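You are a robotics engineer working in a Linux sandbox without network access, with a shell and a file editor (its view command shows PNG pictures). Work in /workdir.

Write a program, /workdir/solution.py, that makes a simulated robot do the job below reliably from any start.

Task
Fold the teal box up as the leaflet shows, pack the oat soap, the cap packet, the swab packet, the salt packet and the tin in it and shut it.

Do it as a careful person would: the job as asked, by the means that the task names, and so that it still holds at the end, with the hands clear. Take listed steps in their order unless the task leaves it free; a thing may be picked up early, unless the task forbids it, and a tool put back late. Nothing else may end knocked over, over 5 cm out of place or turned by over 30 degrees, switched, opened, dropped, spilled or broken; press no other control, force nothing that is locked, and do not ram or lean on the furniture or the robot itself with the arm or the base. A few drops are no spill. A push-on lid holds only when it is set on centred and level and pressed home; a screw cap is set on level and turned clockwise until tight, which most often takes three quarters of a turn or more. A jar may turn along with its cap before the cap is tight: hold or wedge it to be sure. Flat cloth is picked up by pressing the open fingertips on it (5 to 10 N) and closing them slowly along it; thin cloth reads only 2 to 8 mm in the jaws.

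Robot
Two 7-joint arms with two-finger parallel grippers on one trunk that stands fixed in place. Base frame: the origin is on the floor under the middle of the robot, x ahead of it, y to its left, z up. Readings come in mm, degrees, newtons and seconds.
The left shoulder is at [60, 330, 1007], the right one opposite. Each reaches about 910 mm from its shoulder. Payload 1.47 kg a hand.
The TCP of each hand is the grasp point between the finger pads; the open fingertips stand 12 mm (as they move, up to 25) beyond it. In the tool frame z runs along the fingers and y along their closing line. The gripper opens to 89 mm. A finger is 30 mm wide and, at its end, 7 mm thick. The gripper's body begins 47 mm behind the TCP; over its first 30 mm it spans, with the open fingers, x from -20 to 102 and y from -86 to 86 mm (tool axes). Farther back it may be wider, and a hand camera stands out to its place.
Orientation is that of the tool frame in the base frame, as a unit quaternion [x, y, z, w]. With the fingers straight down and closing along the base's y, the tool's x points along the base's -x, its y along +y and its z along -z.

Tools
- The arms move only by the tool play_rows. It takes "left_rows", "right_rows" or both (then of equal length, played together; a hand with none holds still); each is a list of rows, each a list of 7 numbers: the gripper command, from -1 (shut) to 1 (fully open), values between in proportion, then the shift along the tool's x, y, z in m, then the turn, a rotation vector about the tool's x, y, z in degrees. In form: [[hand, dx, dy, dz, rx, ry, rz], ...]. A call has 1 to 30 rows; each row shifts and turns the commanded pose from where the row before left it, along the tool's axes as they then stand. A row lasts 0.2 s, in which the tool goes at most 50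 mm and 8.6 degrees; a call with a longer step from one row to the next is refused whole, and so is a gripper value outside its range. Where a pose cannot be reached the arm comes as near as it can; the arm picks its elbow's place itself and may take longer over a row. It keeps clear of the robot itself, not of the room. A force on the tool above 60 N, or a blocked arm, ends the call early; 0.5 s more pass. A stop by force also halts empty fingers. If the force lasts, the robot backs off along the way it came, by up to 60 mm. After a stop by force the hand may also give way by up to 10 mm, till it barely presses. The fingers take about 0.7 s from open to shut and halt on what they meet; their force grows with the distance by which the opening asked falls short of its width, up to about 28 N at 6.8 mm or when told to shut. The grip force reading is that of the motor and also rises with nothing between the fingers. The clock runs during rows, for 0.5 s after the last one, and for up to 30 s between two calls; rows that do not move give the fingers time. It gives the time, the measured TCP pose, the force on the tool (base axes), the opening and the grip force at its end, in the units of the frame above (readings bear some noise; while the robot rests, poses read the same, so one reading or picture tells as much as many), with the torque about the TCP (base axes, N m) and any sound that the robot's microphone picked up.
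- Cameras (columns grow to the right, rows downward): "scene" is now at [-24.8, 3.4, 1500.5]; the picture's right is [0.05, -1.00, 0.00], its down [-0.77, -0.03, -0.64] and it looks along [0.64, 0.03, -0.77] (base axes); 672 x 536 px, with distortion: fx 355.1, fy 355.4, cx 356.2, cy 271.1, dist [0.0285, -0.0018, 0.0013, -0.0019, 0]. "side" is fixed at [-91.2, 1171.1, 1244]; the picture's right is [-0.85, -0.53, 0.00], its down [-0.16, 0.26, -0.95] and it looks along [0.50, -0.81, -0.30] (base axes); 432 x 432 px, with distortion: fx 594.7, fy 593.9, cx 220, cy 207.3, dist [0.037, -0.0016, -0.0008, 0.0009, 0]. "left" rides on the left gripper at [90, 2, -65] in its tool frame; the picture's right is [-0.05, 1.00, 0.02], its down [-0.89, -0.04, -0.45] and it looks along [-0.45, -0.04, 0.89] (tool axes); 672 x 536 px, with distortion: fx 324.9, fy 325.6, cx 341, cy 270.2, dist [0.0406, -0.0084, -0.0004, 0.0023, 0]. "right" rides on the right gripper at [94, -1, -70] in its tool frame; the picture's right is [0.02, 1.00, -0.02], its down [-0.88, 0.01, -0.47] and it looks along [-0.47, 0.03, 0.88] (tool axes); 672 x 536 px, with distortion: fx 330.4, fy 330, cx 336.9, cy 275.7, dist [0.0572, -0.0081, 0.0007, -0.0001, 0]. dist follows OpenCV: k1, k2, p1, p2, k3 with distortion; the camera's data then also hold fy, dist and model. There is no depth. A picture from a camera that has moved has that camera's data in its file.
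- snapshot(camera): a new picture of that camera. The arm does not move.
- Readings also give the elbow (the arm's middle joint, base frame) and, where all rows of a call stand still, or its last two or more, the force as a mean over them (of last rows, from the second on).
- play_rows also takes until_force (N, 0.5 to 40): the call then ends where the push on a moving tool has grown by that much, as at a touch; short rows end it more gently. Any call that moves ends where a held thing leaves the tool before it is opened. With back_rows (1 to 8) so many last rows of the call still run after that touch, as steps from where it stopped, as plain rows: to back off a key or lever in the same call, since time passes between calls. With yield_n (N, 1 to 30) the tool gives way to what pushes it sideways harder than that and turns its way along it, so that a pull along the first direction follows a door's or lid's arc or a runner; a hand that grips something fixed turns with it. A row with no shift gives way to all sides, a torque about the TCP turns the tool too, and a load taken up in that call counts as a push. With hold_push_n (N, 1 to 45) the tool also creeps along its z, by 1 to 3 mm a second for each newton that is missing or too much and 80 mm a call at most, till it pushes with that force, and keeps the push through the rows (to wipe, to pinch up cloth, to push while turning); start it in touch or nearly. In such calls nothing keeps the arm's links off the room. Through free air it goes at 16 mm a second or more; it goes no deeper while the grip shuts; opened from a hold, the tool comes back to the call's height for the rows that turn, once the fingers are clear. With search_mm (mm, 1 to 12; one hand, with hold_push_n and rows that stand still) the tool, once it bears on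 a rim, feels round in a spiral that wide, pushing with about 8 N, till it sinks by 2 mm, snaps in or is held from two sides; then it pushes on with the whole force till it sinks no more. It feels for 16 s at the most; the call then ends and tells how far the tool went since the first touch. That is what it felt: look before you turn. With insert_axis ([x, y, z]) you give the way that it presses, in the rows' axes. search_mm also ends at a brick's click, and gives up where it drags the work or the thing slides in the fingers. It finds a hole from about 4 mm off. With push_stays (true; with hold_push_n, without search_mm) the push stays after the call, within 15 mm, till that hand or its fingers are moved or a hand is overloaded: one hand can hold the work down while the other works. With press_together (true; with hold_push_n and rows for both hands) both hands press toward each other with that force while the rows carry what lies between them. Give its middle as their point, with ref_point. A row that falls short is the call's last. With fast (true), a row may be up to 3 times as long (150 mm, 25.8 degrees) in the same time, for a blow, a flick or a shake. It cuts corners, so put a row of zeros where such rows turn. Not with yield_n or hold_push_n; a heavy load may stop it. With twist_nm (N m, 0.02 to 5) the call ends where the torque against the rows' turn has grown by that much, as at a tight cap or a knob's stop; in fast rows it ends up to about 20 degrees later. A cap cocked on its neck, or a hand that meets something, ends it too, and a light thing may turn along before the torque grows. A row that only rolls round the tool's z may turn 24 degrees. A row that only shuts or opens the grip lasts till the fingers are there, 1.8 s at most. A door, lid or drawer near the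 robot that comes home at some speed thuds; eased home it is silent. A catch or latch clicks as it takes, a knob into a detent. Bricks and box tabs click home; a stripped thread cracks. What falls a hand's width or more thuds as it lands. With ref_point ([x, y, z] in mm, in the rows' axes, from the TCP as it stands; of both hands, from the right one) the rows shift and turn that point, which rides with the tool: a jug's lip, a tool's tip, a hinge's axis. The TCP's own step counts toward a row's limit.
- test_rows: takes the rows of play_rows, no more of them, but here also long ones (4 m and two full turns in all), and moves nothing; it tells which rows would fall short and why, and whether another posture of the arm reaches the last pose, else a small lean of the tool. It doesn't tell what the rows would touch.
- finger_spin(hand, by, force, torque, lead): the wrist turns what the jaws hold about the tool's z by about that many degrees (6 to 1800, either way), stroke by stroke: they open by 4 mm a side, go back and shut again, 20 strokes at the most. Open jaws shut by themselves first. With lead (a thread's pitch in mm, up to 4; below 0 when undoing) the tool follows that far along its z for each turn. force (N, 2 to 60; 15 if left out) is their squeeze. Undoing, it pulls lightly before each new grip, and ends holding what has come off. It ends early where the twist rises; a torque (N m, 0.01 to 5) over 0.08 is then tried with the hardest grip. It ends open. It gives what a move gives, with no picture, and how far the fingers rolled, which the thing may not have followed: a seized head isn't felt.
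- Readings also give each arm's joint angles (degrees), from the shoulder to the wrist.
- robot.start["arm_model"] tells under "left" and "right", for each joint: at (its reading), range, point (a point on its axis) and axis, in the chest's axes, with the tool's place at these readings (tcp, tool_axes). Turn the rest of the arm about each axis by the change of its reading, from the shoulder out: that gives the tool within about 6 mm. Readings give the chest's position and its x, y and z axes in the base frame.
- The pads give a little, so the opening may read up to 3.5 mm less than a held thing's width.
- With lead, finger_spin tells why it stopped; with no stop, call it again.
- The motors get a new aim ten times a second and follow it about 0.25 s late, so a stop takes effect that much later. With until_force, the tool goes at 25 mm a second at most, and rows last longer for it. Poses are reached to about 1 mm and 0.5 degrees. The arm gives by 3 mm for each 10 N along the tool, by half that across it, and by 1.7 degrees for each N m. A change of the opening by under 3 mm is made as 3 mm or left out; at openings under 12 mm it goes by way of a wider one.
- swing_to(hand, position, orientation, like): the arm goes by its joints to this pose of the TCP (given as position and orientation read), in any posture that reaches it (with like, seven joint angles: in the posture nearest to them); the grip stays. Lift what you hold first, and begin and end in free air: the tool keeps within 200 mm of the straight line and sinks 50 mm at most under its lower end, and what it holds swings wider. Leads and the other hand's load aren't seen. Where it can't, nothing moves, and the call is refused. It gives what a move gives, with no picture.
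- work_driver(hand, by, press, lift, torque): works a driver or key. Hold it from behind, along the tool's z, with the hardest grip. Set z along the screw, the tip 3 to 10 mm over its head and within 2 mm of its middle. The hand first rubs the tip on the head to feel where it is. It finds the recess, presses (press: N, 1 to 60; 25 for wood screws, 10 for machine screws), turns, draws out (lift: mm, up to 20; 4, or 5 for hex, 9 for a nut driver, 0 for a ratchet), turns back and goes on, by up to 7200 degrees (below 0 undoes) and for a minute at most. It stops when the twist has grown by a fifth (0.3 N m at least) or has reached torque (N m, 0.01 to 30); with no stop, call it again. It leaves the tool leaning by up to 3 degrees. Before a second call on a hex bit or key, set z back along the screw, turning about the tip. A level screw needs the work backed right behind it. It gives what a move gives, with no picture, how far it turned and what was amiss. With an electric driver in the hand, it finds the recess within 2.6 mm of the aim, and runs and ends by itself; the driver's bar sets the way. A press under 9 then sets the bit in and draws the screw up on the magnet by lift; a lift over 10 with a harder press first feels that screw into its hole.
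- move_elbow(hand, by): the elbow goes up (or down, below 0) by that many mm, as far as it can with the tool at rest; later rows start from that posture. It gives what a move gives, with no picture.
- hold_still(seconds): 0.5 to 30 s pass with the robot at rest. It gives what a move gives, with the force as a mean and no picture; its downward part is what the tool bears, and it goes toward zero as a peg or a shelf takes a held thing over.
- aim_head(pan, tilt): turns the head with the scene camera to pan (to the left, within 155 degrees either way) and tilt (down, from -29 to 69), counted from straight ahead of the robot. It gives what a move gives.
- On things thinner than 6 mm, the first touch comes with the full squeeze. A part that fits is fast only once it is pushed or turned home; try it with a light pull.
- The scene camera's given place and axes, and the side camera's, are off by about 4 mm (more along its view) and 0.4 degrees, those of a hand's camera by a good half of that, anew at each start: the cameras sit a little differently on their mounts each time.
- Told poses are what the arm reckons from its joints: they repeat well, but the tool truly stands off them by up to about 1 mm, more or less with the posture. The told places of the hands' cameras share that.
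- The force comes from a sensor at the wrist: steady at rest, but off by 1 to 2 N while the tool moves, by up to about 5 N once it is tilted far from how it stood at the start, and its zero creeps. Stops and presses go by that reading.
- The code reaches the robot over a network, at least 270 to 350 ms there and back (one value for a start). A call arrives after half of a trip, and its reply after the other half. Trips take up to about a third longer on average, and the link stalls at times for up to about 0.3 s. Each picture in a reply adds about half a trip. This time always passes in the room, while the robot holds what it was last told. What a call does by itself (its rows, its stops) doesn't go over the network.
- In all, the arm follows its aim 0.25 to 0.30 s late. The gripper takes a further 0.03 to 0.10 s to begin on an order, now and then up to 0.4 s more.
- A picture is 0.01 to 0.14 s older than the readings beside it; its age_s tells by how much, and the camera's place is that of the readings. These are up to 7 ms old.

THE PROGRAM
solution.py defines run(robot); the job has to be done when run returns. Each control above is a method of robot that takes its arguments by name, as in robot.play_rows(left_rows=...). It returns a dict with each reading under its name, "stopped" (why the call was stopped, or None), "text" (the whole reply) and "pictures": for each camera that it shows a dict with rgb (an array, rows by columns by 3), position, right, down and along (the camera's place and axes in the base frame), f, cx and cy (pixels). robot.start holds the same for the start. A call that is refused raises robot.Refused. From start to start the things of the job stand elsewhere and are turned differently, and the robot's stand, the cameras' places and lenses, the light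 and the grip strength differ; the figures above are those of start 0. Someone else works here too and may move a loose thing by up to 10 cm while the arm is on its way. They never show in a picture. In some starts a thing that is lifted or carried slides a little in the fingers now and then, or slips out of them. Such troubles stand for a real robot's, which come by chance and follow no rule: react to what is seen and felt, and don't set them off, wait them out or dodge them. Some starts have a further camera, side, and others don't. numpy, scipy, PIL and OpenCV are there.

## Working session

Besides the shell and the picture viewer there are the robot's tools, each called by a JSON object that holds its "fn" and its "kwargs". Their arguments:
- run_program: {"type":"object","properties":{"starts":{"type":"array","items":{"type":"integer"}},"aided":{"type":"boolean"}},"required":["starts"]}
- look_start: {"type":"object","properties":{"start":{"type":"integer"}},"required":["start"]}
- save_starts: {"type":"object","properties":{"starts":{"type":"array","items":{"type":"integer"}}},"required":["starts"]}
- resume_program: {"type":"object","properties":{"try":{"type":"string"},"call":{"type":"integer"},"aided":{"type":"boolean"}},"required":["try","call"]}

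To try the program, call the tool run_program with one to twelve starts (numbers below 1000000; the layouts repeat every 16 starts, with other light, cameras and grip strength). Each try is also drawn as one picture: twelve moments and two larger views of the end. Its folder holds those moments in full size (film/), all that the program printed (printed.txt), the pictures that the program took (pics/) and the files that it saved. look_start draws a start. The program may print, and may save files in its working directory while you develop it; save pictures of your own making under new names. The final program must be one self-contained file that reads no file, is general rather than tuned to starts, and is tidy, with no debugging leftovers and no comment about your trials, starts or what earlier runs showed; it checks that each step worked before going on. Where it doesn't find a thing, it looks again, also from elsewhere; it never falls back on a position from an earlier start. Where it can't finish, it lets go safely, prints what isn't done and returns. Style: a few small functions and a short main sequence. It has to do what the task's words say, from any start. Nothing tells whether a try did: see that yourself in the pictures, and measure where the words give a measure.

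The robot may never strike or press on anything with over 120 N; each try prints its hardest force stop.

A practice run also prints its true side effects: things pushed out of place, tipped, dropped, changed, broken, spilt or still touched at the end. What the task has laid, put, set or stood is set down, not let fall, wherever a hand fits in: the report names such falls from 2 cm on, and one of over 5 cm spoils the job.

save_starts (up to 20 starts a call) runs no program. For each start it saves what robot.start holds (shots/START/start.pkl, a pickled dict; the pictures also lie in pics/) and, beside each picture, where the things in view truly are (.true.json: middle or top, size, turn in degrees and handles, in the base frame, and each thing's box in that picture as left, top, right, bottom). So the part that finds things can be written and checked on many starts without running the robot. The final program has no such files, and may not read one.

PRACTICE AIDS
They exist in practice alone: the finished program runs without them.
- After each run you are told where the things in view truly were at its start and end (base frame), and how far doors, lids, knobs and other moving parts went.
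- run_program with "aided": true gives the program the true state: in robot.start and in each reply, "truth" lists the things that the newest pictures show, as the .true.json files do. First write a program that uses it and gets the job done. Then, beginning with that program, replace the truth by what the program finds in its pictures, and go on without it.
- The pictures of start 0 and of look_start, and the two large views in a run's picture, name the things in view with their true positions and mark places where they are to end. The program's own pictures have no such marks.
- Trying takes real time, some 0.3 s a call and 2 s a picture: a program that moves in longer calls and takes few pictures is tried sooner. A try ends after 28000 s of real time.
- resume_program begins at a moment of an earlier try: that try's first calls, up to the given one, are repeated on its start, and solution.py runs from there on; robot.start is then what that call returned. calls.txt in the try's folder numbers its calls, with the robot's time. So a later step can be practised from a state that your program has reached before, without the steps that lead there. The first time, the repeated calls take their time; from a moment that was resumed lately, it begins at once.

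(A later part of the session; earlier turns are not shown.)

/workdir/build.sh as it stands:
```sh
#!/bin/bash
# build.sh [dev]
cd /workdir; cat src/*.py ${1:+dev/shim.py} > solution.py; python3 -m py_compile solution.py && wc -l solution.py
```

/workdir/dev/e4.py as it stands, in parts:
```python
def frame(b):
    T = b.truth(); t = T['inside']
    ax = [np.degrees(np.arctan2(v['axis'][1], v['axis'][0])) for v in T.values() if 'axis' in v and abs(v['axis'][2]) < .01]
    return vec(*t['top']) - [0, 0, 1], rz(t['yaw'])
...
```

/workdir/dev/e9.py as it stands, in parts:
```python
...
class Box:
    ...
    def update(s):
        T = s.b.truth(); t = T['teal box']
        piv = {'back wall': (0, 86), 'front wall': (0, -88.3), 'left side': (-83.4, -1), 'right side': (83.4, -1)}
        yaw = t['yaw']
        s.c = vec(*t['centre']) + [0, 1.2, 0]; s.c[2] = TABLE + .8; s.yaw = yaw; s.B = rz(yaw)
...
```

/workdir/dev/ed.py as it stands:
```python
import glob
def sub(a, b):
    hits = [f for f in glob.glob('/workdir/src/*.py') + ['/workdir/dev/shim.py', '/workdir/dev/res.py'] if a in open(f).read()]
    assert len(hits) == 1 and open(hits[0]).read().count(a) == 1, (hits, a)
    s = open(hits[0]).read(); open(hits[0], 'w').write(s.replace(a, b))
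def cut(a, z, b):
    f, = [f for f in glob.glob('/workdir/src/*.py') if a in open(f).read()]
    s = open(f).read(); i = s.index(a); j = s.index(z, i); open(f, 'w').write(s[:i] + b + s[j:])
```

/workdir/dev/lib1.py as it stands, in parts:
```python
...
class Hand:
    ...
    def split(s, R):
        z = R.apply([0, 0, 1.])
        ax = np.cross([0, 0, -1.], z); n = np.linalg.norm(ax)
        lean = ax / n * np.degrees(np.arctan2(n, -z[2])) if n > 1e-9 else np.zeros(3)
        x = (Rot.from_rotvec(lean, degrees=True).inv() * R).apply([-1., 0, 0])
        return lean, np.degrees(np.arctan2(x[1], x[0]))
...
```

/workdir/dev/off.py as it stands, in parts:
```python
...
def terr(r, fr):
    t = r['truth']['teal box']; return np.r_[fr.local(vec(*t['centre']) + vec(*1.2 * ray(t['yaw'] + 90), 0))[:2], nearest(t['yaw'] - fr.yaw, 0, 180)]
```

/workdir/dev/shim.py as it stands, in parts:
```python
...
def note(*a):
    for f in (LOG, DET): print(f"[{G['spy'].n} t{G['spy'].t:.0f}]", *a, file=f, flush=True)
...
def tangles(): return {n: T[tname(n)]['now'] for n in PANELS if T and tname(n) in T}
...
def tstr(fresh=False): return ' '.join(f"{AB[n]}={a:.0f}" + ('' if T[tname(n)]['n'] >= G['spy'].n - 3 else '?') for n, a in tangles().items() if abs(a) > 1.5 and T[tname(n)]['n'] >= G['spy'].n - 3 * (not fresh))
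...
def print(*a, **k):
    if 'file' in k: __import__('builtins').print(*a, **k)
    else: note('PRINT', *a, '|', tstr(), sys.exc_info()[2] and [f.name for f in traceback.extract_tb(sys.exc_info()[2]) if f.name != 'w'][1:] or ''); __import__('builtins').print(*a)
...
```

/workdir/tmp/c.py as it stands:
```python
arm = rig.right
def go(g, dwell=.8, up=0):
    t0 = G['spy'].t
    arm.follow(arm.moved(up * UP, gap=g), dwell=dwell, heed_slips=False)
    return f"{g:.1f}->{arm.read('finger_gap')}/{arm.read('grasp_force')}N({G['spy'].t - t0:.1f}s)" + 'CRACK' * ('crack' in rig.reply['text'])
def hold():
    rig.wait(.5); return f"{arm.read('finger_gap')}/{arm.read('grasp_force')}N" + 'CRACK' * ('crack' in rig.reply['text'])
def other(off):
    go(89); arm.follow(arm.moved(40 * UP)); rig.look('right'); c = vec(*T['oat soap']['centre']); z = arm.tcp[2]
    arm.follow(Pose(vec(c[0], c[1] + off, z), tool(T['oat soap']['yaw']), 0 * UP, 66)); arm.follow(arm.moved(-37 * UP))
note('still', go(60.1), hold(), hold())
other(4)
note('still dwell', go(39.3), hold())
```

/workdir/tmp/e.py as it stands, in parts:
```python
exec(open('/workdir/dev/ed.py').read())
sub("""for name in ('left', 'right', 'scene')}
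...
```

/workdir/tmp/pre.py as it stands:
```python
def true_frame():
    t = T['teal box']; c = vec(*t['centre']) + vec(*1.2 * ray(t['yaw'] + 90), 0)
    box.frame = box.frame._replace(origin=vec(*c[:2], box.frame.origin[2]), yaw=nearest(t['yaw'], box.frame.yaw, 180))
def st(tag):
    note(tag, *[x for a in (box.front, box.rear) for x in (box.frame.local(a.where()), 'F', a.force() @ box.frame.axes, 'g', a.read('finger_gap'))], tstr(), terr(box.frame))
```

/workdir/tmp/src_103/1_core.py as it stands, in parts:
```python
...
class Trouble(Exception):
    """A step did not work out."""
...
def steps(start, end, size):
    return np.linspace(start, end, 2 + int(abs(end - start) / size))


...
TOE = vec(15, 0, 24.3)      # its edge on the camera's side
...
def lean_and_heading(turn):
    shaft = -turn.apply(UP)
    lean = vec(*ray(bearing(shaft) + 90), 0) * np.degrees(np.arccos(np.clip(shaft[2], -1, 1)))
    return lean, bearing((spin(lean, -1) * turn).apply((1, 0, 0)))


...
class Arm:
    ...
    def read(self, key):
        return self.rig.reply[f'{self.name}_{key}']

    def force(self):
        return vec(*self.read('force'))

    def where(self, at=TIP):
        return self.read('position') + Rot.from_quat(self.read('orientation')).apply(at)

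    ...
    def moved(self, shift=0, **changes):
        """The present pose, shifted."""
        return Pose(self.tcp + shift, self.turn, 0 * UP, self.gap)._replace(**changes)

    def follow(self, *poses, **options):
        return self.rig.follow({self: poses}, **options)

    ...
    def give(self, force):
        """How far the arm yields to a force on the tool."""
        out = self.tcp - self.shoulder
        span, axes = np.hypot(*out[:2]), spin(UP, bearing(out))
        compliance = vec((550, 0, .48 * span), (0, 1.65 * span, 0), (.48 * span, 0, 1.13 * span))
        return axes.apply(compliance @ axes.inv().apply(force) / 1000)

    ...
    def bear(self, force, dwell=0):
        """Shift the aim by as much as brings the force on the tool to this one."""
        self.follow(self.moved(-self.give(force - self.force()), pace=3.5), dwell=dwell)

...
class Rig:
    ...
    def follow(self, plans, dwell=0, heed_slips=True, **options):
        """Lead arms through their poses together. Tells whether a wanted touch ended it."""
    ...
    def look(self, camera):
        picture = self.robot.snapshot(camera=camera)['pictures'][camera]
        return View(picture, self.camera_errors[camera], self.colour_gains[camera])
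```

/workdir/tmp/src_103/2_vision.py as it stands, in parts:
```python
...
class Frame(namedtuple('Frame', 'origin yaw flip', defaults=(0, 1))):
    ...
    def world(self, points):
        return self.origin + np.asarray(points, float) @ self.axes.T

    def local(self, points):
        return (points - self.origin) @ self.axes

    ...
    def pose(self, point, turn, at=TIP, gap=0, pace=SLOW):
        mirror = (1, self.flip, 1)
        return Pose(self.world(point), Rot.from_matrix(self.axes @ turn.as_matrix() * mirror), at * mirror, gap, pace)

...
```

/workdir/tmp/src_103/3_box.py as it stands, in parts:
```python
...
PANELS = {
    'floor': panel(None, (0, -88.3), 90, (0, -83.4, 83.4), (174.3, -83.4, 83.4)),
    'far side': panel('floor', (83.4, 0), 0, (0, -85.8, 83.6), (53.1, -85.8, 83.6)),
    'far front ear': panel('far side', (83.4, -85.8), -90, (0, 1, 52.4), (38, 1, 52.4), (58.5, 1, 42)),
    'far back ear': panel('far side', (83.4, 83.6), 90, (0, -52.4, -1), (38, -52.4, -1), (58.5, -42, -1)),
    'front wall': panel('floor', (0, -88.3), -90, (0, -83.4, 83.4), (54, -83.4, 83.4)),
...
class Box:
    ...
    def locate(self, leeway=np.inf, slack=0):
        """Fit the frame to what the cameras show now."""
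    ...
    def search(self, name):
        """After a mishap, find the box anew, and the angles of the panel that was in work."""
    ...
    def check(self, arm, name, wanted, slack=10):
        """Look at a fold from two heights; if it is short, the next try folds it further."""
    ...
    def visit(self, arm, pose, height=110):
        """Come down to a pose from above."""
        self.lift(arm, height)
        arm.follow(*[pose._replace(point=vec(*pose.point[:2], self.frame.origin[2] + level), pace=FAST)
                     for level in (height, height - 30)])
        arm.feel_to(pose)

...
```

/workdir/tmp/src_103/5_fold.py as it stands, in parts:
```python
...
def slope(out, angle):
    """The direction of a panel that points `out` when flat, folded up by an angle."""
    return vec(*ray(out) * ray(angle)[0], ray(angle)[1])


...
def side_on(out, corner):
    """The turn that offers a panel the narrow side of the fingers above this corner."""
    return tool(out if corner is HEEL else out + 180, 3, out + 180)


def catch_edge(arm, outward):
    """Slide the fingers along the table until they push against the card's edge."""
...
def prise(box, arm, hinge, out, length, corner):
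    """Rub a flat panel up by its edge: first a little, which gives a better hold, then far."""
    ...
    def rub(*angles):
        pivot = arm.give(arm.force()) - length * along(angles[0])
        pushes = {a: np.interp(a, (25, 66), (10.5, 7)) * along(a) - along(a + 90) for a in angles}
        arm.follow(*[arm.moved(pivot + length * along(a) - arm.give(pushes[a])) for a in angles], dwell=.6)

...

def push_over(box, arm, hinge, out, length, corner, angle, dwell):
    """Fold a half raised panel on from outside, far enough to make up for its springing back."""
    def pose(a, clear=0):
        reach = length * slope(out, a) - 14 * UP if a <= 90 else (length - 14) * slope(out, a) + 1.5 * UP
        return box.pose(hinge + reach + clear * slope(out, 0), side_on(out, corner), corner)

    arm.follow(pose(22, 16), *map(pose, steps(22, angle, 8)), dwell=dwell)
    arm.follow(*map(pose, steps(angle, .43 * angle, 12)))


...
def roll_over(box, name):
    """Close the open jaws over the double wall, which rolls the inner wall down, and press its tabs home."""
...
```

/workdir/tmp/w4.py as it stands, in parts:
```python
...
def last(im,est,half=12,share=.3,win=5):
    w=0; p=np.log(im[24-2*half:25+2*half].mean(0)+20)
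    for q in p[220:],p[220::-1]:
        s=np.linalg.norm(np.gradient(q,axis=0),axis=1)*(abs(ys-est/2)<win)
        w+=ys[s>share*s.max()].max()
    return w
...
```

```bash
cd /workdir; sed -n 2p runs/104_start5016/log.txt | cut -c1-250; awk '$1>=90 && $1<=122' runs/104_start5016/detail.txt | grep -v "^\[" | sed -e 's/q\[[^]]*\]//; s/array//g' | cut -c1-150; echo; awk '$1>=228 && $1<=254' runs/104_start5016/detail.txt | grep -v "^\[" | sed -e 's/q\[[^]]*\]//; s/array//g' | cut -c1-150
```

```text
[25 t56] survey Frame(origin=array([575.9, -73. , 738.2]), yaw=16.143116214879782, flip=1) (array([-0.2,  0.2, -0.2]), -0.1, 0) Frame(origin=array([373. ,  -3.3, 737.4]), yaw=-0.5, flip=1)
91 t198 pin/visit L [50.1 41. 87. ] F[ 0.2 -0.4 0.2] g0   (([-0.4, -0.3, -0.2]), 0.1, 0)
92 t202 visit/feel_to L [50.2 40.9 15.1] F[ 0.1 -0.5 0.2] g0   (([-0.4, -0.3, -0.2]), 0.1, 0)
93 t204 press/bear L [48. 42.8 7.6] F[-0.9 -1.2 19.3] g0   (([-0.2,  0.7, -0.2]), 0.1, 0)
94 t206 press/bear L [48. 42.8 7.6] F[-0.7 -1. 29.7] g0   (([-0.2,  0.7, -0.2]), 0.1, 0)
97 t211 prise/visit R [-160.3 47.8 80. ] F[-0. -0.4 0.7] g0   (([ 0.9,  1.1, -0.2]), -0.0, 0)
98 t215 visit/feel_to R [-160.2 47.7 4.2] F[ 0.2 -0.2 0.4] g0   (([ 0.9,  1.1, -0.2]), -0.0, 0)
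99 t216 prise/catch_edge R [-160.2 47.6 -0.7] F[-0.1 -0.2 0.5] g0   (([ 1.9,  0.8, -0.2]), -0.0, 0)
100 t217 prise/catch_edge R [-159.8 47.9 -1. ] F[-1.1 -0.8 5.3] g0   (([ 1.9,  0.8, -0.2]), -0.0, 0)
101 t218 catch_edge/bear R [-156.1 46. -1.1] F[-1. -0.3 3.2] g0   (([ 1.9,  0.8, -0.2]), -0.0, 0)
102 t220 catch_edge/bear R [-151.9 45.7 -0.7] F[-1.4 -0. 0.4] g0   (([ 1.9,  0.8, -0.2]), -0.0, 0)
103 t221 catch_edge/bear R [-150.3 45.1 -0.7] F[-5.7 0.2 2.3] g0   (([ 3.1,  1.5, -0.2]), -0.0, 0)
104 t223 prise/rub R [-148.4 44.5 4. ] F[-6.5 0.1 0. ] g0  nS=5 (([ 5. ,  0.9, -0.2]), 1.0, 0)
105 t225 prise/bear R [-146.7 44.4 4.8] F[-8.8 -0.4 0.5] g0  nS=6 (([ 7.2,  1.4, -0.2]), 1.0, 0)
106 t226 prise/bear R [-146.1 44.4 4.6] F[-9.5 -0.7 0.7] g0  nS=6 (([ 7.5,  2.3, -0.2]), 1.0, 0)
107 t229 prise/rub R [-138.6 43.4 17.1] F[ 0.3 -0.2 0.5] g0   (([ 6.2,  1.6, -0.2]), 1.0, 0)
108 t230 fold_up/prise R [-154.5 47.6 3.4] F[ 0. -0.2 0.5] g0   (([ 6.2,  1.6, -0.2]), 1.0, 0)
109 t232 prise/catch_edge R [-154.7 47.7 -0.8] F[ 0. -0.3 0.7] g0   (([ 6.2,  1.6, -0.2]), 1.0, 0)
110 t233 prise/catch_edge R [-154.3 47.8 -1. ] F[ 0.2 -0.1 5.1] g0   (([ 6.2,  1.6, -0.2]), 1.0, 0)
111 t234 catch_edge/bear R [-149.6 47. -0.8] F[-0.5 0.3 2.8] g0   (([ 6.2,  1.6, -0.2]), 1.0, 0)
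112 t236 catch_edge/bear R [-148. 46.5 -0.8] F[-5. -0.7 3.4] g0   (([ 6.2,  1.6, -0.2]), 1.0, 0)
113 t237 catch_edge/bear R [-147.9 46.4 -0.6] F[-9.4 -0.1 5.9] g0   (([ 6.2,  1.6, -0.2]), 1.0, 0)
114 t239 prise/rub R [-146.8 45.7 4.7] F[-8.4 -0.5 0.1] g0  nS=6 (([ 7.2,  1.4, -0.2]), 1.0, 0)
115 t240 prise/bear R [-146.3 45.6 4.7] F[-9.2 -0.5 0.6] g0  nS=6 (([ 7.5,  2.3, -0.2]), 1.0, 0)
116 t244 prise/rub R [-112.2 45.4 47.9] F[ 0. -0.2 0.5] g0   (([ 6.2,  1.6, -0.2]), 1.0, 0)
117 t248 fold_up/prise R [-152.3 48.9 3.8] F[-0.1 -0.1 0.6] g0   (([ 6.2,  1.6, -0.2]), 1.0, 0)
120 t256 fold_up/push_over R [-61.8 -21.6 17.3] F[ 0.1 -0.1 0.5] g0   (([ 1.2,  0.5, -0.2]), -0.5, 0)
121 t261 fold_up/push_over R [-61.7 -21.6 17.3] F[ 0.1 -0. 0.5] g0   (([ 1.2,  0.5, -0.2]), -0.5, 0)
122 t264 fold_up/push_over R [-119. -21.9 36.1] F[ 0.2 -0.3 0.3] g0   (([ 1.2,  0.5, -0.2]), -0.5, 0)

228 t449 prise/visit R [-160.6 48.3 82.1] F[ 0.3 -0.2 0.2] g0   (([ 0.8,  0.8, -0.2]), -0.5, 0)
229 t453 visit/feel_to R [-161.1 48.6 5.2] F[ 0.3 -0.1 0. ] g0   (([ 0.8,  0.8, -0.2]), -0.5, 0)
230 t454 prise/catch_edge R [-160.9 48.8 0.1] F[ 0.5 -0.2 0.2] g0   (([ 0.8,  0.8, -0.2]), -0.5, 0)
231 t455 prise/catch_edge R [-161.2 48.7 -1. ] F[1. 0.3 2.9] g0   (([ 0.8,  0.8, -0.2]), -0.5, 0)
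232 t456 catch_edge/bear R [-156.8 48.3 -0.7] F[ 0.2 -0.1 0.5] g0   (([ 0.8,  0.8, -0.2]), -0.5, 0)
233 t459 catch_edge/bear R [-152. 47.1 -1. ] F[-0.9 0.2 1.2] g0   (([ 0.8,  0.8, -0.2]), -0.5, 0)
234 t460 catch_edge/bear R [-151. 47.3 -0.8] F[-6.8 -0.2 5.3] g0   (([ 2.1,  1.5, -0.2]), -0.5, 0)
235 t461 catch_edge/bear R [-150. 47. -0.7] F[-7.2 0.1 4.2] g0   (([ 3. ,  1.2, -0.2]), 0.5, 0)
236 t463 prise/rub R [-148.3 47.1 4.5] F[-6.9 -0.3 -0.4] g0  nS=6 (([ 5.3,  1.5, -0.2]), 0.5, 0)
237 t465 prise/bear R [-147. 47. 4.9] F[-8.4 0.1 -0.1] g0  nS=6 (([ 6.5,  2.1, -0.2]), 0.5, 0)
238 t466 prise/bear R [-146.3 46.6 4.7] F[-8.9 0. 0. ] g0  nS=6 (([ 7.5,  1.8, -0.2]), 0.5, 0)
239 t468 prise/bear R [-146. 46.4 4.7] F[-9.3 0. 0.2] g0  nS=6 (([ 7.8,  2.7, -0.2]), 0.5, 0)
240 t470 prise/rub R [-142.9 46.6 15.9] F[-8.6 -0.2 0.5] g0  nS=18 (([ 8.7,  2.4, -0.2]), 0.5, 0)
241 t472 fold_up/prise R [-155.7 48.4 4.9] F[0.3 0.1 0.3] g0  nS=3 (([ 5.6,  2.4, -0.2]), 0.5, 0)
242 t473 prise/catch_edge R [-156.1 49.1 -0.5] F[ 0.5 -0.1 0.2] g0  nS=3 (([ 5.6,  2.4, -0.2]), 0.5, 0)
243 t474 prise/catch_edge R [-155.7 49.3 -1. ] F[0.9 0.3 4.1] g0  nS=3 (([ 5.6,  2.4, -0.2]), 0.5, 0)
244 t476 catch_edge/bear R [-151. 48.3 -1.3] F[-0.2 0.3 2.2] g0  nS=3 (([ 5.6,  2.4, -0.2]), 0.5, 0)
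245 t477 catch_edge/bear R [-148.3 48.2 -0.7] F[-3.8 0.3 2.2] g0  nS=3 (([ 5.6,  2.4, -0.2]), 0.5, 0)
246 t478 catch_edge/bear R [-148.3 48.2 -0.6] F[-8.9 0. 5.4] g0  nS=3 (([ 5.6,  2.4, -0.2]), 0.5, 0)
247 t480 prise/rub R [-147.1 47.6 4.4] F[-8.1 -0.6 0.4] g0  nS=8 (([ 6.5,  2.1, -0.2]), 0.5, 0)
248 t482 prise/bear R [-146.4 47.5 4.8] F[-9. -0.3 0.8] g0  nS=8 (([ 7.8,  2.7, -0.2]), 0.5, 0)
249 t485 prise/rub R [-113. 47.2 47.9] F[-1.3 -0.2 -0.4] g0  nS=69 (([ 7.8,  2.7, -0.2]), 1.5, 0)
250 t488 fold_up/prise R [-154. 49.4 3.7] F[ 0.3 -0.1 0.3] g0  nS=33 (([ 6.5,  2.1, -0.2]), 0.5, 0)
253 t497 fold_up/push_over R [-63.4 -20.7 20. ] F[-3.9 -0.9 7. ] g0  nS=151 nFE=-29 nBE=-29 (([ 1.7,  0.4, -0.2]), -0.6, 0)
254 t501 fold_up/push_over R [-63.1 -20.7 19.5] F[-2.7 -0.8 5.7] g0  nS=152 nFE=-36 nBE=-36 (([ 1.7,  0.4, -0.2]), 0.4, 0)
```

```bash
cd /workdir && cat tmp/pre.py > tmp/c.py; cat >> tmp/c.py <<'E'
part = PANELS['near side']; arm = rig.right; out, length, corner = part.out, part.length, TOE
hinge = part.hinge + (0, 50, 0)
def along(a): return box.frame.axes @ slope(out, a)
def rub(P, *angles, dwell=.6):
    pivot = arm.give(arm.force()) - length * along(angles[0])
    pushes = {a: P * along(a) - along(a + 90) for a in angles}
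    arm.follow(*[arm.moved(pivot + length * along(a) - arm.give(pushes[a])) for a in angles], dwell=dwell)
def beside(a, clear=14): return box.pose(hinge + (length + clear) * slope(out, a), side_on(out, corner), corner)
def s(a):
    F = arm.force(); rig.look('right')
    return f"{a}:{tangles()['near side']:.1f} z{box.frame.local(arm.where(corner))[2] - 53.1 * np.sin(np.radians(tangles()['near side'])):.1f} {F @ along(a):.1f}/{F @ along(a + 90):.1f} |"
box.visit(arm, beside(3, 9))
for P in 7, 8.5, 10, 12:
    catch_edge(arm, along(0)); o = [s(0)]
    rub(P, 0, 3, 5)
    for _ in range(5):
        if .7 < (lack := P - arm.force() @ along(0)) < 8: arm.bear(arm.force() + lack * along(0), .4)
    o.append(s(5)); last = 5
    for a in 8, 10, 12, 13, 14:
        rub(P, last, a, dwell=.4); last = a; o.append(s(a))
        if arm.force() @ along(a) < 2: break
    note(P, 'lean', np.linalg.norm(lean_and_heading(Rot.from_quat(arm.read('orientation')))[0]).round(1), *o, 'pin', rig.left.force() @ box.frame.axes)
    arm.follow(beside(12), beside(3, 5)); rig.look('right'); note('rest', tangles()['near side'], terr(box.frame))
E
python3 dev/res.py 104_start5016 96 tmp/c.py
```

```text
1517 solution.py
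```

{"fn": "resume_program", "kwargs": {"try": "104_start5016", "call": 96, "aided": true}}

```text
start 5016: the program ran to its end; ended at 314 s after 84 calls; force stops 0; side effects: guest box is still touched; picture: runs/114_start5016/film.png
truly, at the start (base frame, mm): teal box middle [576.0, -74.0, 738.0], turned 16.0 degrees; oat soap middle [600.0, -467.0, 747.0], turned -50.0 degrees; teal box inside top [576.0, -73.0, 739.0], turned 16.0 degrees; cap packet middle [456.0, -390.0, 746.0], turned -156.0 degrees; swab packet middle [830.0, 393.0, 746.0], turned 108.0 degrees; salt packet middle [698.0, -293.0, 747.0], turned 106.0 degrees; tin middle [624.0, 461.0, 747.0], turned -101.0 degrees; teal box left lid wing middle [416.0, 118.0, 738.0], turned to 0.0 degrees (shut 90.0, open 0.0); teal box lid middle [514.0, 142.0, 738.0], turned to 0.0 degrees (shut 90.0, open 0.0); teal box lid flap middle [485.0, 244.0, 738.0], turned to 0.0 degrees (shut 90.0, open 0.0); teal box left back ear middle [439.0, 5.0, 738.0], turned to 0.0 degrees (shut 90.0, open 0.0); teal box back wall middle [545.0, 36.0, 738.0], turned to -0.0 degrees (shut 90.0, open 0.0); teal box right lid wing middle [611.0, 173.0, 738.0], turned to 0.0 degrees (shut 90.0, open 0.0); teal box right back ear middle [651.0, 65.0, 738.0], turned to 0.0 degrees (shut 90.0, open 0.0); teal box left front ear middle [501.0, -214.0, 738.0], turned to -0.0 degrees (shut 90.0, open 0.0); teal box left side middle [470.0, -104.0, 738.0], turned to -0.0 degrees (shut 90.0, open 0.0)
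truly, at the end (base frame, mm): teal box middle [583.0, -71.0, 738.0], turned 18.0 degrees; oat soap middle [600.0, -467.0, 747.0], turned -50.0 degrees; teal box inside top [582.0, -70.0, 739.0], turned 18.0 degrees; cap packet middle [460.0, -444.0, 746.0], turned -156.0 degrees; swab packet middle [830.0, 393.0, 746.0], turned 108.0 degrees; salt packet middle [549.0, -585.0, 747.0], turned 105.0 degrees; tin middle [624.0, 461.0, 747.0], turned -101.0 degrees; teal box back wall middle [547.0, 37.0, 738.0], turned to 0.1 degrees (shut 90.0, open 0.0); teal box left side middle [478.0, -106.0, 738.0], turned to 0.1 degrees (shut 90.0, open 0.0); teal box left back ear middle [442.0, 2.0, 738.0], turned to 0.1 degrees (shut 90.0, open 0.0); teal box right side middle [688.0, -37.0, 738.0], turned to 0.1 degrees (shut 90.0, open 0.0); teal box right back ear middle [652.0, 71.0, 738.0], turned to 0.1 degrees (shut 90.0, open 0.0); teal box lid middle [512.0, 142.0, 738.0], turned to -0.1 degrees (shut 90.0, open 0.0); teal box front wall middle [619.0, -180.0, 738.0], turned to 0.1 degrees (shut 90.0, open 0.0); teal box left front ear middle [514.0, -214.0, 738.0], turned to -0.0 degrees (shut 90.0, open 0.0); teal box right lid wing middle [608.0, 178.0, 738.0], turned to 0.0 degrees (shut 90.0, open 0.0)
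truly, parts that move: teal box left lid wing turns from 90 (shut) to 0 (open) degrees: 0 at the start, 0 to 0 on the way, 0 at the end; teal box lid turns from 90 (shut) to 0 (open) degrees: 0 at the start, -0.1 to 0 on the way, -0.1 at the end; teal box lid flap turns from 90 (shut) to 0 (open) degrees: 0 at the start, 0 to 0 on the way, -0 at the end; teal box left back ear turns from 90 (shut) to 0 (open) degrees: 0 at the start, 0 to 0.1 on the way, 0.1 at the end; teal box back wall turns from 90 (shut) to 0 (open) degrees: -0 at the start, -0 to 0.1 on the way, 0.1 at the end; teal box right lid wing turns from 90 (shut) to 0 (open) degrees: 0 at the start, 0 to 0 on the way, 0 at the end; teal box right back ear turns from 90 (shut) to 0 (open) degrees: 0 at the start, 0 to 0.1 on the way, 0.1 at the end; teal box left front ear turns from 90 (shut) to 0 (open) degrees: -0 at the start, -0 to -0 on the way, -0 at the end
```

```bash
cd /workdir && cut -c1-330 runs/114_start5016/log.txt
```

```text
[112 t232] 7 lean 3.3 0:-0.0 z-1.6 5.8/2.0 | 5:5.2 z-1.6 6.6/-0.5 | 8:8.1 z-1.6 5.7/-0.9 | 10:0.1 z9.2 -0.0/0.6 | pin [ 3.3 -1.4 28.6]
[114 t234] rest 0.1 (array([ 5. ,  0.9, -0.2]), 1.0, 0)
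[131 t255] 8.5 lean 3.3 0:0.0 z-1.6 8.4/4.9 | 5:6.1 z-1.8 8.5/-0.2 | 8:8.8 z-1.7 7.4/-1.0 | 10:10.0 z-1.6 7.9/-1.4 | 12:0.0 z12.7 0.1/0.5 | pin [ 4.2 -0.5 28.4]
[133 t257] rest 0.0 (array([ 6.2,  1.6, -0.2]), 1.0, 0)
[153 t281] 10 lean 4.2 0:-0.0 z-1.7 8.6/3.8 | 5:4.9 z-1.4 9.6/-0.2 | 8:8.3 z-1.6 8.6/-0.9 | 10:10.0 z-1.6 9.2/-1.5 | 12:11.2 z-1.5 10.1/-1.8 | 13:11.5 z-1.5 10.1/-1.8 | 14:12.0 z-1.5 8.6/-1.9 | pin [ 7.1 -1.4 26.9]
[155 t284] rest 0.1 (array([ 6.2,  1.6, -0.2]), 1.0, 0)
[177 t310] 12 lean 4.6 0:-0.0 z-1.9 7.9/4.2 | 5:5.9 z-1.8 11.3/-0.5 | 8:8.9 z-1.6 11.1/-1.0 | 10:10.7 z-1.6 11.3/-1.4 | 12:12.1 z-1.5 11.6/-1.8 | 13:13.2 z-1.6 10.8/-1.8 | 14:13.2 z-1.5 10.8/-2.1 | pin [ 8.9 -1.1 26.4]
[179 t313] rest 0.1 (array([ 8.1,  1.1, -0.2]), 2.0, 0)
[180 t313] END 
```

```bash
cd /workdir && python3 - <<'E'
exec(open('/workdir/dev/ed.py').read())
sub("""        pushes = {a: np.interp(a, (25, 66), (10.5, 7)) * along(a)""","""        pushes = {a: np.interp(a, (25, 66), (push, 7)) * along(a)""")
cut("""    box.visit(arm, beside(3, 9))
""","""

def push_over(""","""    box.visit(arm, beside(3, 9))
    push, stages = 10.5, [17, 66]
    while stages:
        catch_edge(arm, along(0))
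        hinge = hinge + ((arm.where(corner) - box.frame.world(hinge)) @ along(0) - length) * slope(out, 0)
        rub(0, 3, 5)
        for _ in range(5):
            if 1.5 < (lack := push - arm.force() @ along(0)) < 8:    # on a slippery table the card gives way
                arm.bear(arm.force() + lack * along(0), .4)
        rub(5, *steps(9, stages[0], 7))
        slipped = len(stages) > 1 and arm.force() @ along(17) < 3
        arm.follow(*map(beside, steps(stages[0], 8, 25)), beside(3, 5))
        if not slipped:
            push, stages = 10.5, stages[1:]
        elif (push := push + 1.7) > 16:
            raise Trouble('the card slips off the fingers')
""")
E
sed -n '/^def prise/,/^def push_over/p' src/5_fold.py | tail -22
cat > tmp/c.py <<'E'
part = PANELS['near side']
prise(box, box.front, part.hinge + (0, 50, 0), part.out, part.length, TOE)
box.angles['near side'] = 32
box.locate(15, np.inf); note(tstr())
E
python3 dev/res.py 104_start5016 96 tmp/c.py
```

```text
    def beside(a, clear=14):
        return box.pose(hinge + (length + clear) * slope(out, a), side_on(out, corner), corner)

    box.visit(arm, beside(3, 9))
    push, stages = 10.5, [17, 66]
    while stages:
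        catch_edge(arm, along(0))
        hinge = hinge + ((arm.where(corner) - box.frame.world(hinge)) @ along(0) - length) * slope(out, 0)
        rub(0, 3, 5)
        for _ in range(5):
            if 1.5 < (lack := push - arm.force() @ along(0)) < 8:    # on a slippery table the card gives way
                arm.bear(arm.force() + lack * along(0), .4)
        rub(5, *steps(9, stages[0], 7))
        slipped = len(stages) > 1 and arm.force() @ along(17) < 3
        arm.follow(*map(beside, steps(stages[0], 8, 25)), beside(3, 5))
        if not slipped:
            push, stages = 10.5, stages[1:]
        elif (push := push + 1.7) > 16:
            raise Trouble('the card slips off the fingers')


def push_over(box, arm, hinge, out, length, corner, angle, dwell):
1523 solution.py
```

{"fn": "resume_program", "kwargs": {"try": "104_start5016", "call": 96, "aided": true}}

```text
start 5016: the program ran to its end; ended at 267 s after 36 calls; force stops 0; side effects: guest box is still touched; picture: runs/115_start5016/film.png
truly, at the start (base frame, mm): teal box middle [576.0, -74.0, 738.0], turned 16.0 degrees; oat soap middle [600.0, -467.0, 747.0], turned -50.0 degrees; teal box inside top [576.0, -73.0, 739.0], turned 16.0 degrees; cap packet middle [456.0, -390.0, 746.0], turned -156.0 degrees; swab packet middle [830.0, 393.0, 746.0], turned 108.0 degrees; salt packet middle [698.0, -293.0, 747.0], turned 106.0 degrees; tin middle [624.0, 461.0, 747.0], turned -101.0 degrees; teal box left lid wing middle [416.0, 118.0, 738.0], turned to 0.0 degrees (shut 90.0, open 0.0); teal box lid middle [514.0, 142.0, 738.0], turned to 0.0 degrees (shut 90.0, open 0.0); teal box lid flap middle [485.0, 244.0, 738.0], turned to 0.0 degrees (shut 90.0,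 open 0.0); teal box left back ear middle [439.0, 5.0, 738.0], turned to 0.0 degrees (shut 90.0, open 0.0); teal box back wall middle [545.0, 36.0, 738.0], turned to -0.0 degrees (shut 90.0, open 0.0); teal box right lid wing middle [611.0, 173.0, 738.0], turned to 0.0 degrees (shut 90.0, open 0.0); teal box right back ear middle [651.0, 65.0, 738.0], turned to 0.0 degrees (shut 90.0, open 0.0); teal box left front ear middle [501.0, -214.0, 738.0], turned to -0.0 degrees (shut 90.0, open 0.0); teal box left side middle [470.0, -104.0, 738.0], turned to -0.0 degrees (shut 90.0, open 0.0)
truly, at the end (base frame, mm): teal box middle [582.0, -71.0, 738.0], turned 18.0 degrees; oat soap middle [600.0, -467.0, 747.0], turned -50.0 degrees; teal box inside top [581.0, -70.0, 739.0], turned 18.0 degrees; cap packet middle [460.0, -444.0, 746.0], turned -156.0 degrees; swab packet middle [830.0, 393.0, 746.0], turned 108.0 degrees; salt packet middle [549.0, -585.0, 747.0], turned 105.0 degrees; tin middle [624.0, 461.0, 747.0], turned -101.0 degrees; teal box left side middle [481.0, -103.0, 753.0], turned to 32.9 degrees (shut 90.0, open 0.0); teal box back wall middle [547.0, 38.0, 738.0], turned to 0.1 degrees (shut 90.0, open 0.0); teal box left back ear middle [446.0, 5.0, 753.0], turned to 0.0 degrees (shut 90.0, open 0.0); teal box right side middle [687.0, -37.0, 738.0], turned to 0.1 degrees (shut 90.0, open 0.0); teal box right back ear middle [652.0, 71.0, 738.0], turned to 0.1 degrees (shut 90.0, open 0.0); teal box left front ear middle [516.0, -212.0, 753.0], turned to 0.1 degrees (shut 90.0, open 0.0); teal box lid middle [513.0, 143.0, 738.0], turned to -0.1 degrees (shut 90.0, open 0.0); teal box front wall middle [617.0, -180.0, 738.0], turned to 0.1 degrees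 (shut 90.0, open 0.0); teal box right front ear middle [722.0, -146.0, 738.0], turned to -0.0 degrees (shut 90.0, open 0.0)
truly, parts that move: teal box left lid wing turns from 90 (shut) to 0 (open) degrees: 0 at the start, 0 to 0 on the way, 0 at the end; teal box lid turns from 90 (shut) to 0 (open) degrees: 0 at the start, -0.1 to 0 on the way, -0.1 at the end; teal box lid flap turns from 90 (shut) to 0 (open) degrees: 0 at the start, 0 to 0 on the way, 0 at the end; teal box left back ear turns from 90 (shut) to 0 (open) degrees: 0 at the start, 0 to 0 on the way, 0 at the end; teal box back wall turns from 90 (shut) to 0 (open) degrees: -0 at the start, -0 to 0.1 on the way, 0.1 at the end; teal box right lid wing turns from 90 (shut) to 0 (open) degrees: 0 at the start, 0 to 0 on the way, 0 at the end; teal box right back ear turns from 90 (shut) to 0 (open) degrees: 0 at the start, 0 to 0.1 on the way, 0.1 at the end; teal box left front ear turns from 90 (shut) to 0 (open) degrees: -0 at the start, -0 to 0.1 on the way, 0.1 at the end
```

```bash
cd /workdir && cat runs/115_start5016/detail.txt | sed -e 's/q\[[^]]*\]//; s/array//g' | cut -c1-150
```

```text
98 t212 prise/visit R [-159.8 48. 80.6] F[-0.1 -0.5 0.8] g0   (([ 0.9,  1.1, -0.2]), -0.0, 0)
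99 t216 visit/feel_to R [-160.4 47.6 4. ] F[ 0. -0.3 0.7] g0   (([ 1.9,  0.8, -0.2]), -0.0, 0)
100 t218 prise/catch_edge R [-160.1 47.6 -0.7] F[-0.1 -0.4 0.7] g0   (([ 1.9,  0.8, -0.2]), -0.0, 0)
101 t219 prise/catch_edge R [-159.8 47.5 -1. ] F[0.4 0.4 3. ] g0   (([ 1.9,  0.8, -0.2]), -0.0, 0)
102 t220 catch_edge/bear R [-156.3 46.6 -0.9] F[-1.1 -0.1 3.9] g0   (([ 1.9,  0.8, -0.2]), -0.0, 0)
103 t221 catch_edge/bear R [-151.7 46. -0.8] F[-2.4 0.7 1.4] g0   (([ 1.9,  0.8, -0.2]), -0.0, 0)
104 t222 catch_edge/bear R [-150.4 46. -0.8] F[-6.2 -0.1 3.7] g0   (([ 3.1,  1.5, -0.2]), -0.0, 0)
105 t223 catch_edge/bear R [-149.8 46. -0.7] F[-7.6 -0. 4.7] g0   (([ 4.1,  1.2, -0.2]), -0.0, 0)
106 t224 catch_edge/bear R [-149.6 46. -0.6] F[-7.3 0.2 2.9] g0   (([ 4.1,  1.2, -0.2]), -0.0, 0)
107 t227 prise/rub R [-147.3 45.6 4. ] F[-8.1 -0.5 0.2] g0  nS=5 (([ 6.2,  1.6, -0.2]), 1.0, 0)
108 t228 prise/bear R [-146.8 45.7 4.2] F[-9.1 -0.3 0.7] g0  nS=5 (([ 7.5,  2.3, -0.2]), 1.0, 0)
109 t230 prise/rub R [-137.9 45.7 17.5] F[ 0. -0.2 0.4] g0   (([ 5.5,  2.9, -0.2]), 1.0, 0)
110 t233 prise R [-154. 47.5 4.2] F[-0.1 -0.2 0.4] g0   (([ 5.5,  2.9, -0.2]), 1.0, 0)
111 t234 prise/catch_edge R [-155.4 48.1 -0.4] F[ 0. -0.2 0.6] g0   (([ 5.5,  2.9, -0.2]), 1.0, 0)
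112 t236 prise/catch_edge R [-154.9 48.3 -0.8] F[-1. -0.9 4.6] g0   (([ 5.5,  2.9, -0.2]), 1.0, 0)
113 t237 catch_edge/bear R [-149.9 47.5 -1. ] F[-0.3 0.2 2.5] g0   (([ 5.5,  2.9, -0.2]), 1.0, 0)
114 t238 catch_edge/bear R [-148.4 46.8 -0.9] F[-4. 0.3 2.9] g0   (([ 5.5,  2.9, -0.2]), 1.0, 0)
115 t239 catch_edge/bear R [-148.1 46.6 -0.7] F[-8.7 0.3 4.1] g0   (([ 5.5,  2.9, -0.2]), 1.0, 0)
116 t241 prise/rub R [-146.4 45.9 3.9] F[-8.9 -0.6 0.3] g0  nS=5 (([ 7.5,  2.3, -0.2]), 1.0, 0)
117 t243 prise/bear R [-145.9 45.8 4.6] F[-9.9 -1. 0.5] g0  nS=6 (([ 8.4,  2. , -0.2]), 1.0, 0)
118 t244 prise/bear R [-144.6 45.9 4.9] F[-11. -0.9 0.9] g0  nS=6 (([ 9.7,  2.7, -0.2]), 1.0, 0)
119 t247 prise/rub R [-142. 44.8 14.9] F[-10.6 0.1 1.2] g0  nS=17 (([10.6,  2.4, -0.2]), 2.0, 0)
120 t248 prise R [-152.5 48.4 4.3] F[ 0.1 -0.2 0.7] g0   (([ 6.2,  1.6, -0.2]), 1.0, 0)
121 t250 prise/catch_edge R [-153.5 48.6 -0.4] F[ 0.2 -0.2 0.4] g0   (([ 6.2,  1.6, -0.2]), 1.0, 0)
122 t251 prise/catch_edge R [-153.5 47.9 -0.8] F[-0.8 -0.7 4.6] g0   (([ 6.2,  1.6, -0.2]), 1.0, 0)
123 t252 catch_edge/bear R [-149.3 47.1 -0.7] F[ 0.3 -0.2 0.5] g0   (([ 6.2,  1.6, -0.2]), 1.0, 0)
124 t254 catch_edge/bear R [-148.2 47. -0.7] F[-6.2 0.6 3.4] g0   (([ 6.2,  1.6, -0.2]), 1.0, 0)
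125 t255 catch_edge/bear R [-147.9 46.7 -0.5] F[-9.5 0.6 5.3] g0   (([ 7.2,  1.4, -0.2]), 2.0, 0)
126 t257 prise/rub R [-146.6 46.8 4.8] F[-8.4 -0.9 0.6] g0  nS=7 (([ 8.4,  2. , -0.2]), 2.0, 0)
127 t258 prise/bear R [-145.9 47. 4.2] F[-9.5 -0.6 1.1] g0  nS=6 (([ 8.4,  2. , -0.2]), 2.0, 0)
128 t262 prise/rub R [-112.8 46.9 47.7] F[-2.8 0.5 2.5] g0  nS=68 (([ 9.4,  1.8, -0.2]), 2.0, 0)
129 t265 prise R [-153. 47.6 5.1] F[ 0. -0.2 0.4] g0  nS=33 (([ 7.2,  1.4, -0.2]), 2.0, 0)
[131 t265] locate 0.0 284 [5.8 1. ] 1.9 err [ 1.4  0.3 -0.2] 0.0 0
[131 t265] nS=33
[132 t265] END nS=33
```

```bash
cd /workdir; cat > dev/front.py <<'E'
import glob,re,sys,numpy as np
for d in sorted(sum((glob.glob(f'/workdir/runs/{p}') for p in sys.argv[1:]),[])):
    try: L=open(d+'/detail.txt').read().split('\n')
    except: continue
    step=None; last={}; low=99
    for l in L:
        if '=====' in l: step=l.split('===== ')[1].split()[0]
        elif not l.startswith('[') and l and l[0].isdigit():
            who=l.split()[2]
            if who=='prise/rub':
                p,F=[np.array(x.split(),float) for x in re.findall(r'\[([-\d\. e]+)\]',l)[:2]]
                if 10<p[2]<25: low=min(low,np.hypot(*F[:2]))
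            m=re.search(r'array\(\[([^]]*)\]\), (\S+),',l)
            if m and step in('wedge_up','crease','roll_over'):
                e=[float(x) for x in m[1].split(',')]
                last[step,who]=f"{e[0]:.0f},{e[1]:.1f},{float(m[2]):.0f} "+'/'.join((re.search(k+r'=(-?\d+)',l) or [0,'-'])[1] for k in('FW','WT','IW'))
    print(d.split('/')[-1][:3],d.split('start')[-1],f'low{low:.0f}',*[last.get(k,'?') for k in(('wedge_up','prise/visit'),('wedge_up','wedge_up/prise'),('crease','crease/visit'),('roll_over','roll_over/visit'))],sep=' | ')
E
python3 dev/front.py '098_*' '102_*' '104_*'
```

```text
098 | 431 | low99 | 1,1.8,-0 -/-/- | 2,2.9,-0 -/-/24 | 2,2.9,-0 42/3/32 | 4,-0.9,-0 90/88/91
098 | 432 | low99 | ? | ? | ? | ?
098 | 433 | low99 | 1,0.4,0 -/-/- | 2,3.5,-1 -/-/26 | 2,2.5,-1 42/-/33 | 2,1.5,-1 90/87/92
098 | 434 | low99 | -1,0.4,0 -/-/- | -0,1.4,0 -/-/25 | -0,1.4,0 45/-/27 | -0,1.4,0 90/89/91
098 | 435 | low99 | 0,1.2,0 -/-/- | 0,2.2,0 -/-/25 | 0,1.2,0 42/2/32 | 0,1.2,0 90/85/94
098 | 436 | low99 | 1,0.3,-0 -/-/- | 1,1.3,-0 -/-/25 | 1,1.3,-0 43/-/30 | 1,1.3,-0 90/88/92
098 | 438 | low99 | -0,0.3,0 -/-/- | -0,3.3,0 -/-/22 | -0,2.3,0 48/3/23 | -0,0.3,0 90/88/91
098 | 5003 | low99 | -0,0.5,-0 -/-/- | -0,1.5,-0 -/-/25 | -0,1.5,-0 46/-/28 | -0,1.5,-0 90/88/92
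102 | 433 | low9 | 1,0.5,0 -/-/- | 2,3.6,-1 -/-/23 | 2,3.6,-1 43/-/28 | 2,1.6,0 90/88/91
102 | 437 | low9 | -0,0.5,0 -/-/- | 0,3.6,-1 -/-/24 | 2,3.9,-1 41/-/32 | 2,1.8,-1 90/88/92
102 | 439 | low9 | -0,-0.1,0 -/-/- | -0,0.9,0 -/-/26 | 1,0.8,0 46/-/27 | 1,0.8,0 90/80/99
102 | 440 | low10 | 1,1.1,0 -/-/- | 1,3.1,0 -/-/26 | 1,3.1,0 41/-/32 | 2,2.1,0 90/84/95
102 | 441 | low10 | -1,0.8,0 -/-/- | 0,1.8,0 -/-/25 | 0,1.8,-1 43/-/30 | 0,0.8,0 90/87/93
102 | 442 | low10 | 0,1.3,0 -/-/- | 0,3.3,0 -/-/25 | 0,2.3,0 45/-/28 | 0,2.3,0 90/87/92
102 | 443 | low10 | -0,-0.2,0 -/-/- | -0,0.8,0 -/-/25 | -0,0.8,0 45/-/28 | -0,-0.2,0 90/88/91
102 | 444 | low10 | -1,0.5,-0 -/-/- | -1,1.5,-0 -/-/24 | -1,1.5,-0 43/-/30 | -1,1.5,-0 90/86/93
104 | 5009 | low9 | 1,0.2,-0 -/-/- | 1,3.3,-0 -/-/25 | 2,3.4,-0 41/-/33 | 2,1.3,-0 90/87/92
104 | 5010 | low10 | -1,0.0,-0 -/-/- | -1,1.0,-0 -/-/25 | -1,1.0,-0 44/-/30 | 0,1.0,-0 90/87/92
104 | 5013 | low9 | 1,0.7,-0 -/-/- | 1,3.8,-0 -/-/25 | 1,2.8,-0 43/-/31 | 1,1.9,-0 90/88/92
104 | 5016 | low0 | 1,0.9,-0 -/-/- | 3,3.9,-0 -/-/22 | 3,2.9,-0 48/3/23 | 3,1.9,1 90/88/92
```

```bash
cd /workdir && for d in runs/102_* runs/104_*; do echo -n "$(basename $d) "; grep "roll_over/close" $d/detail.txt | sed -e 's/q\[[^]]*\]//; s/(array.*//; s/[fn][SFB]E*=[-0-9]* //g; s/.*roll_over.close //' | sed -E 's/[LR] \[[^]]*\] //g' | tr '\n' '|' | cut -c1-260; echo; done
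python3 - <<'E'
exec(open('/workdir/dev/ed.py').read())
sub("""(89, 14, 45, 55), (90, 34, 45, 52), \\
        (90, 38, 35, 40), (90, 38, 17, 28), (90, 42, 6, 16), (90, 44, 0, 16)""","""(89, 14, 45, 55), (90, 11, 20, 39), \\
        (90, 20, 8, 33), (90, 31, 3, 27), (90, 41, 1, 16), (90, 44, 0, 16)""")
E
cat > tmp/ro.py <<'E'
true_frame(); box.frame = box.frame.moved((0, OFF, 0))
box.angles.update({'wall top': 52, 'inner wall': 25}); box.check(box.front, 'front wall', 50, 15)
roll_over(box, 'inner wall')
E
(cat tmp/pre.py; echo OFF=-4; cat tmp/ro.py) > tmp/c.py; python3 dev/res.py 104_start5009 324 tmp/c.py
```

```text
102_start433 F[-0.5 2.2 31.6] g0  F[0.7 0.8 0.8] g28 q[8, 15, 4, 134, 32, 30, -10] FW=89 WT=92 IW=58 |F[-0.1 1.5 31. ] g0  F[-1.3 4. 7.6] g18 q[22, 17, -6, 130, 3, 33, 20] FW=89 WT=98 IW=65 |F[ 0.1 0.9 30.7] g0  F[-1.4 2.6 8.6] g6 q[22, 17, -6, 130, 3, 33, 19] FW=90 WT=77 

102_start437 F[ 1. 2.9 29.9] g0  F[-0.3 0.3 1.5] g28 q[29, -2, -13, 154, 38, 25, -9] FW=89 WT=94 IW=53 |F[ 1.9 1.4 28.8] g0  F[-4.6 1.1 13.5] g18 q[30, 1, -10, 150, 1, 29, 28] FW=89 WT=99 IW=64 |F[ 2.4 0.2 28.8] g0  F[-2.2 3.6 12.7] g13 q[30, 0, -10, 151, 2, 28, 27] FW=89 

102_start439 F[-0.8 2.2 31.3] g0  F[ 1.1 -1.3 1. ] g27 q[2, 17, 9, 131, 26, 34, -17] FW=90 WT=92 IW=55 |F[-0.3 2.2 31.2] g0  F[-3.7 0.2 11.6] g19 q[17, 17, 0, 130, 1, 33, 10] FW=90 WT=101 IW=61 |F[-0.2 1.4 30.5] g0  F[-5.8 4.6 14.3] g17 q[16, 17, 0, 130, 2, 32, 9] FW=89 WT

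102_start440 F[-0.5 2.1 30.4] g0  F[ 1.1 1.6 -0.1] g28 q[9, 12, 4, 139, 34, 29, -16] FW=88 WT=69 IW=83 |F[-0.3 1.9 30.3] g0  F[-2.4 4.3 7. ] g16 q[23, 14, -5, 137, 3, 29, 17] FW=89 WT=87 IW=82 |F[ 0.1 1.1 30. ] g0  F[-1.9 5.7 6.8] g6 q[22, 14, -5, 137, 2, 30, 17] FW=90 WT=

102_start441 F[-1.2 1.9 32. ] g0  F[-1.2 0.8 0.9] g28 q[19, 3, -5, 148, 36, 29, -16] FW=88 WT=82 IW=69 |F[-1.2 1.7 31.6] g0  F[-2.2 3.6 9.8] g17 q[25, 4, -6, 146, 2, 30, 19] FW=89 WT=93 IW=73 |F[-0.8 0.9 31.2] g0  F[-2.6 10.3 11. ] g15 q[25, 4, -6, 146, 2, 30, 18] FW=89 WT

102_start442 F[ 0.4 1.1 29. ] g0  F[ 0.9 1.4 -0.2] g28 q[4, 20, 7, 126, 27, 32, -6] FW=88 WT=77 IW=74 |F[ 0.5 0.7 28.6] g0  F[0.1 3.4 3.9] g16 q[19, 22, -4, 122, 3, 36, 20] FW=89 WT=91 IW=76 |F[ 0.7 0.6 28.8] g0  F[-1.5 3.3 4.5] g6 q[19, 22, -4, 122, 3, 36, 20] FW=90 WT=75

102_start443 F[-0.7 2.2 31.6] g0  F[-1.1 0.6 1.3] g28 q[3, 18, 7, 129, 27, 32, -8] FW=88 WT=87 IW=63 |F[-0.5 2.3 32. ] g0  F[-1.1 4.6 8.1] g18 q[18, 20, -3, 125, 1, 35, 20] FW=89 WT=96 IW=68 |F[-0.5 1.4 31.4] g0  F[0.7 9.7 6.3] g16 q[18, 20, -2, 125, 2, 35, 19] FW=89 WT=90

102_start444 F[-0.7 1.6 32.1] g0  F[-0.9 1.3 0.7] g28 q[12, 8, 1, 143, 34, 31, -19] FW=88 WT=73 IW=78 |F[-0.5 1.8 32.3] g0  F[-0.7 4.8 4.4] g17 q[22, 9, -4, 142, 1, 29, 14] FW=89 WT=86 IW=82 |F[-0.3 0.9 31.7] g0  F[-1.1 6.1 6.4] g6 q[22, 9, -4, 142, 1, 29, 14] FW=90 WT=74 

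104_start5009 F[ 0.4 2.8 28.9] g0  F[-0.8 0.5 1.3] g28 q[8, 14, 3, 134, 32, 31, -9] FW=88 WT=80 IW=70 |F[ 0.8 1.8 28.8] g0  F[-1.5 2.5 8.8] g17 q[22, 17, -6, 130, 4, 34, 20] FW=89 WT=92 IW=74 |F[ 1.5 0.9 28.2] g0  F[-2.4 2.2 10.4] g6 q[22, 16, -6, 130, 3, 34, 20] FW=90 WT=7

104_start5010 F[-0.2 1.3 30.3] g0  F[-0.6 1. 0.9] g28 q[4, 17, 8, 132, 28, 32, -16] FW=89 WT=92 IW=57 |F[ 0. 0.9 30. ] g0  F[-3.2 3.5 9.3] g18 q[19, 18, -2, 130, 2, 32, 12] FW=89 WT=98 IW=65 |F[ 0.3 0.5 29.7] g0  F[-2.8 8.9 10.6] g17 q[18, 18, -2, 130, 2, 32, 12] FW=89 WT=9

104_start5013 F[ 0. 1.6 31.4] g0  F[ 1.2 0.9 -0.2] g28 q[37, -3, -20, 156, 38, 23, -8] FW=88 WT=82 IW=68 |F[ 0.3 1.5 31.2] g0  F[-1.1 3.3 6.4] g17 q[37, 0, -16, 152, 1, 27, 30] FW=89 WT=92 IW=74 |F[ 0.5 0.7 31.1] g0  F[-1.8 2.9 8.4] g6 q[36, 0, -16, 153, 0, 27, 30] FW=90 WT

104_start5016 F[ 0.5 1.2 31.4] g0  F[1.1 0.2 1.4] g28 q[9, 12, 4, 138, 33, 29, -14] FW=89 WT=98 IW=50 |F[ 0.7 -0.2 31.4] g0  F[-0.7 1.8 7.3] g18 q[22, 14, -5, 136, 3, 30, 17] FW=89 WT=98 IW=66 |F[ 1. -0.7 30.6] g0  F[-0.1 -0.2 7.8] g6 q[22, 14, -6, 136, 3, 30, 17] FW=90 WT=

1523 solution.py
```

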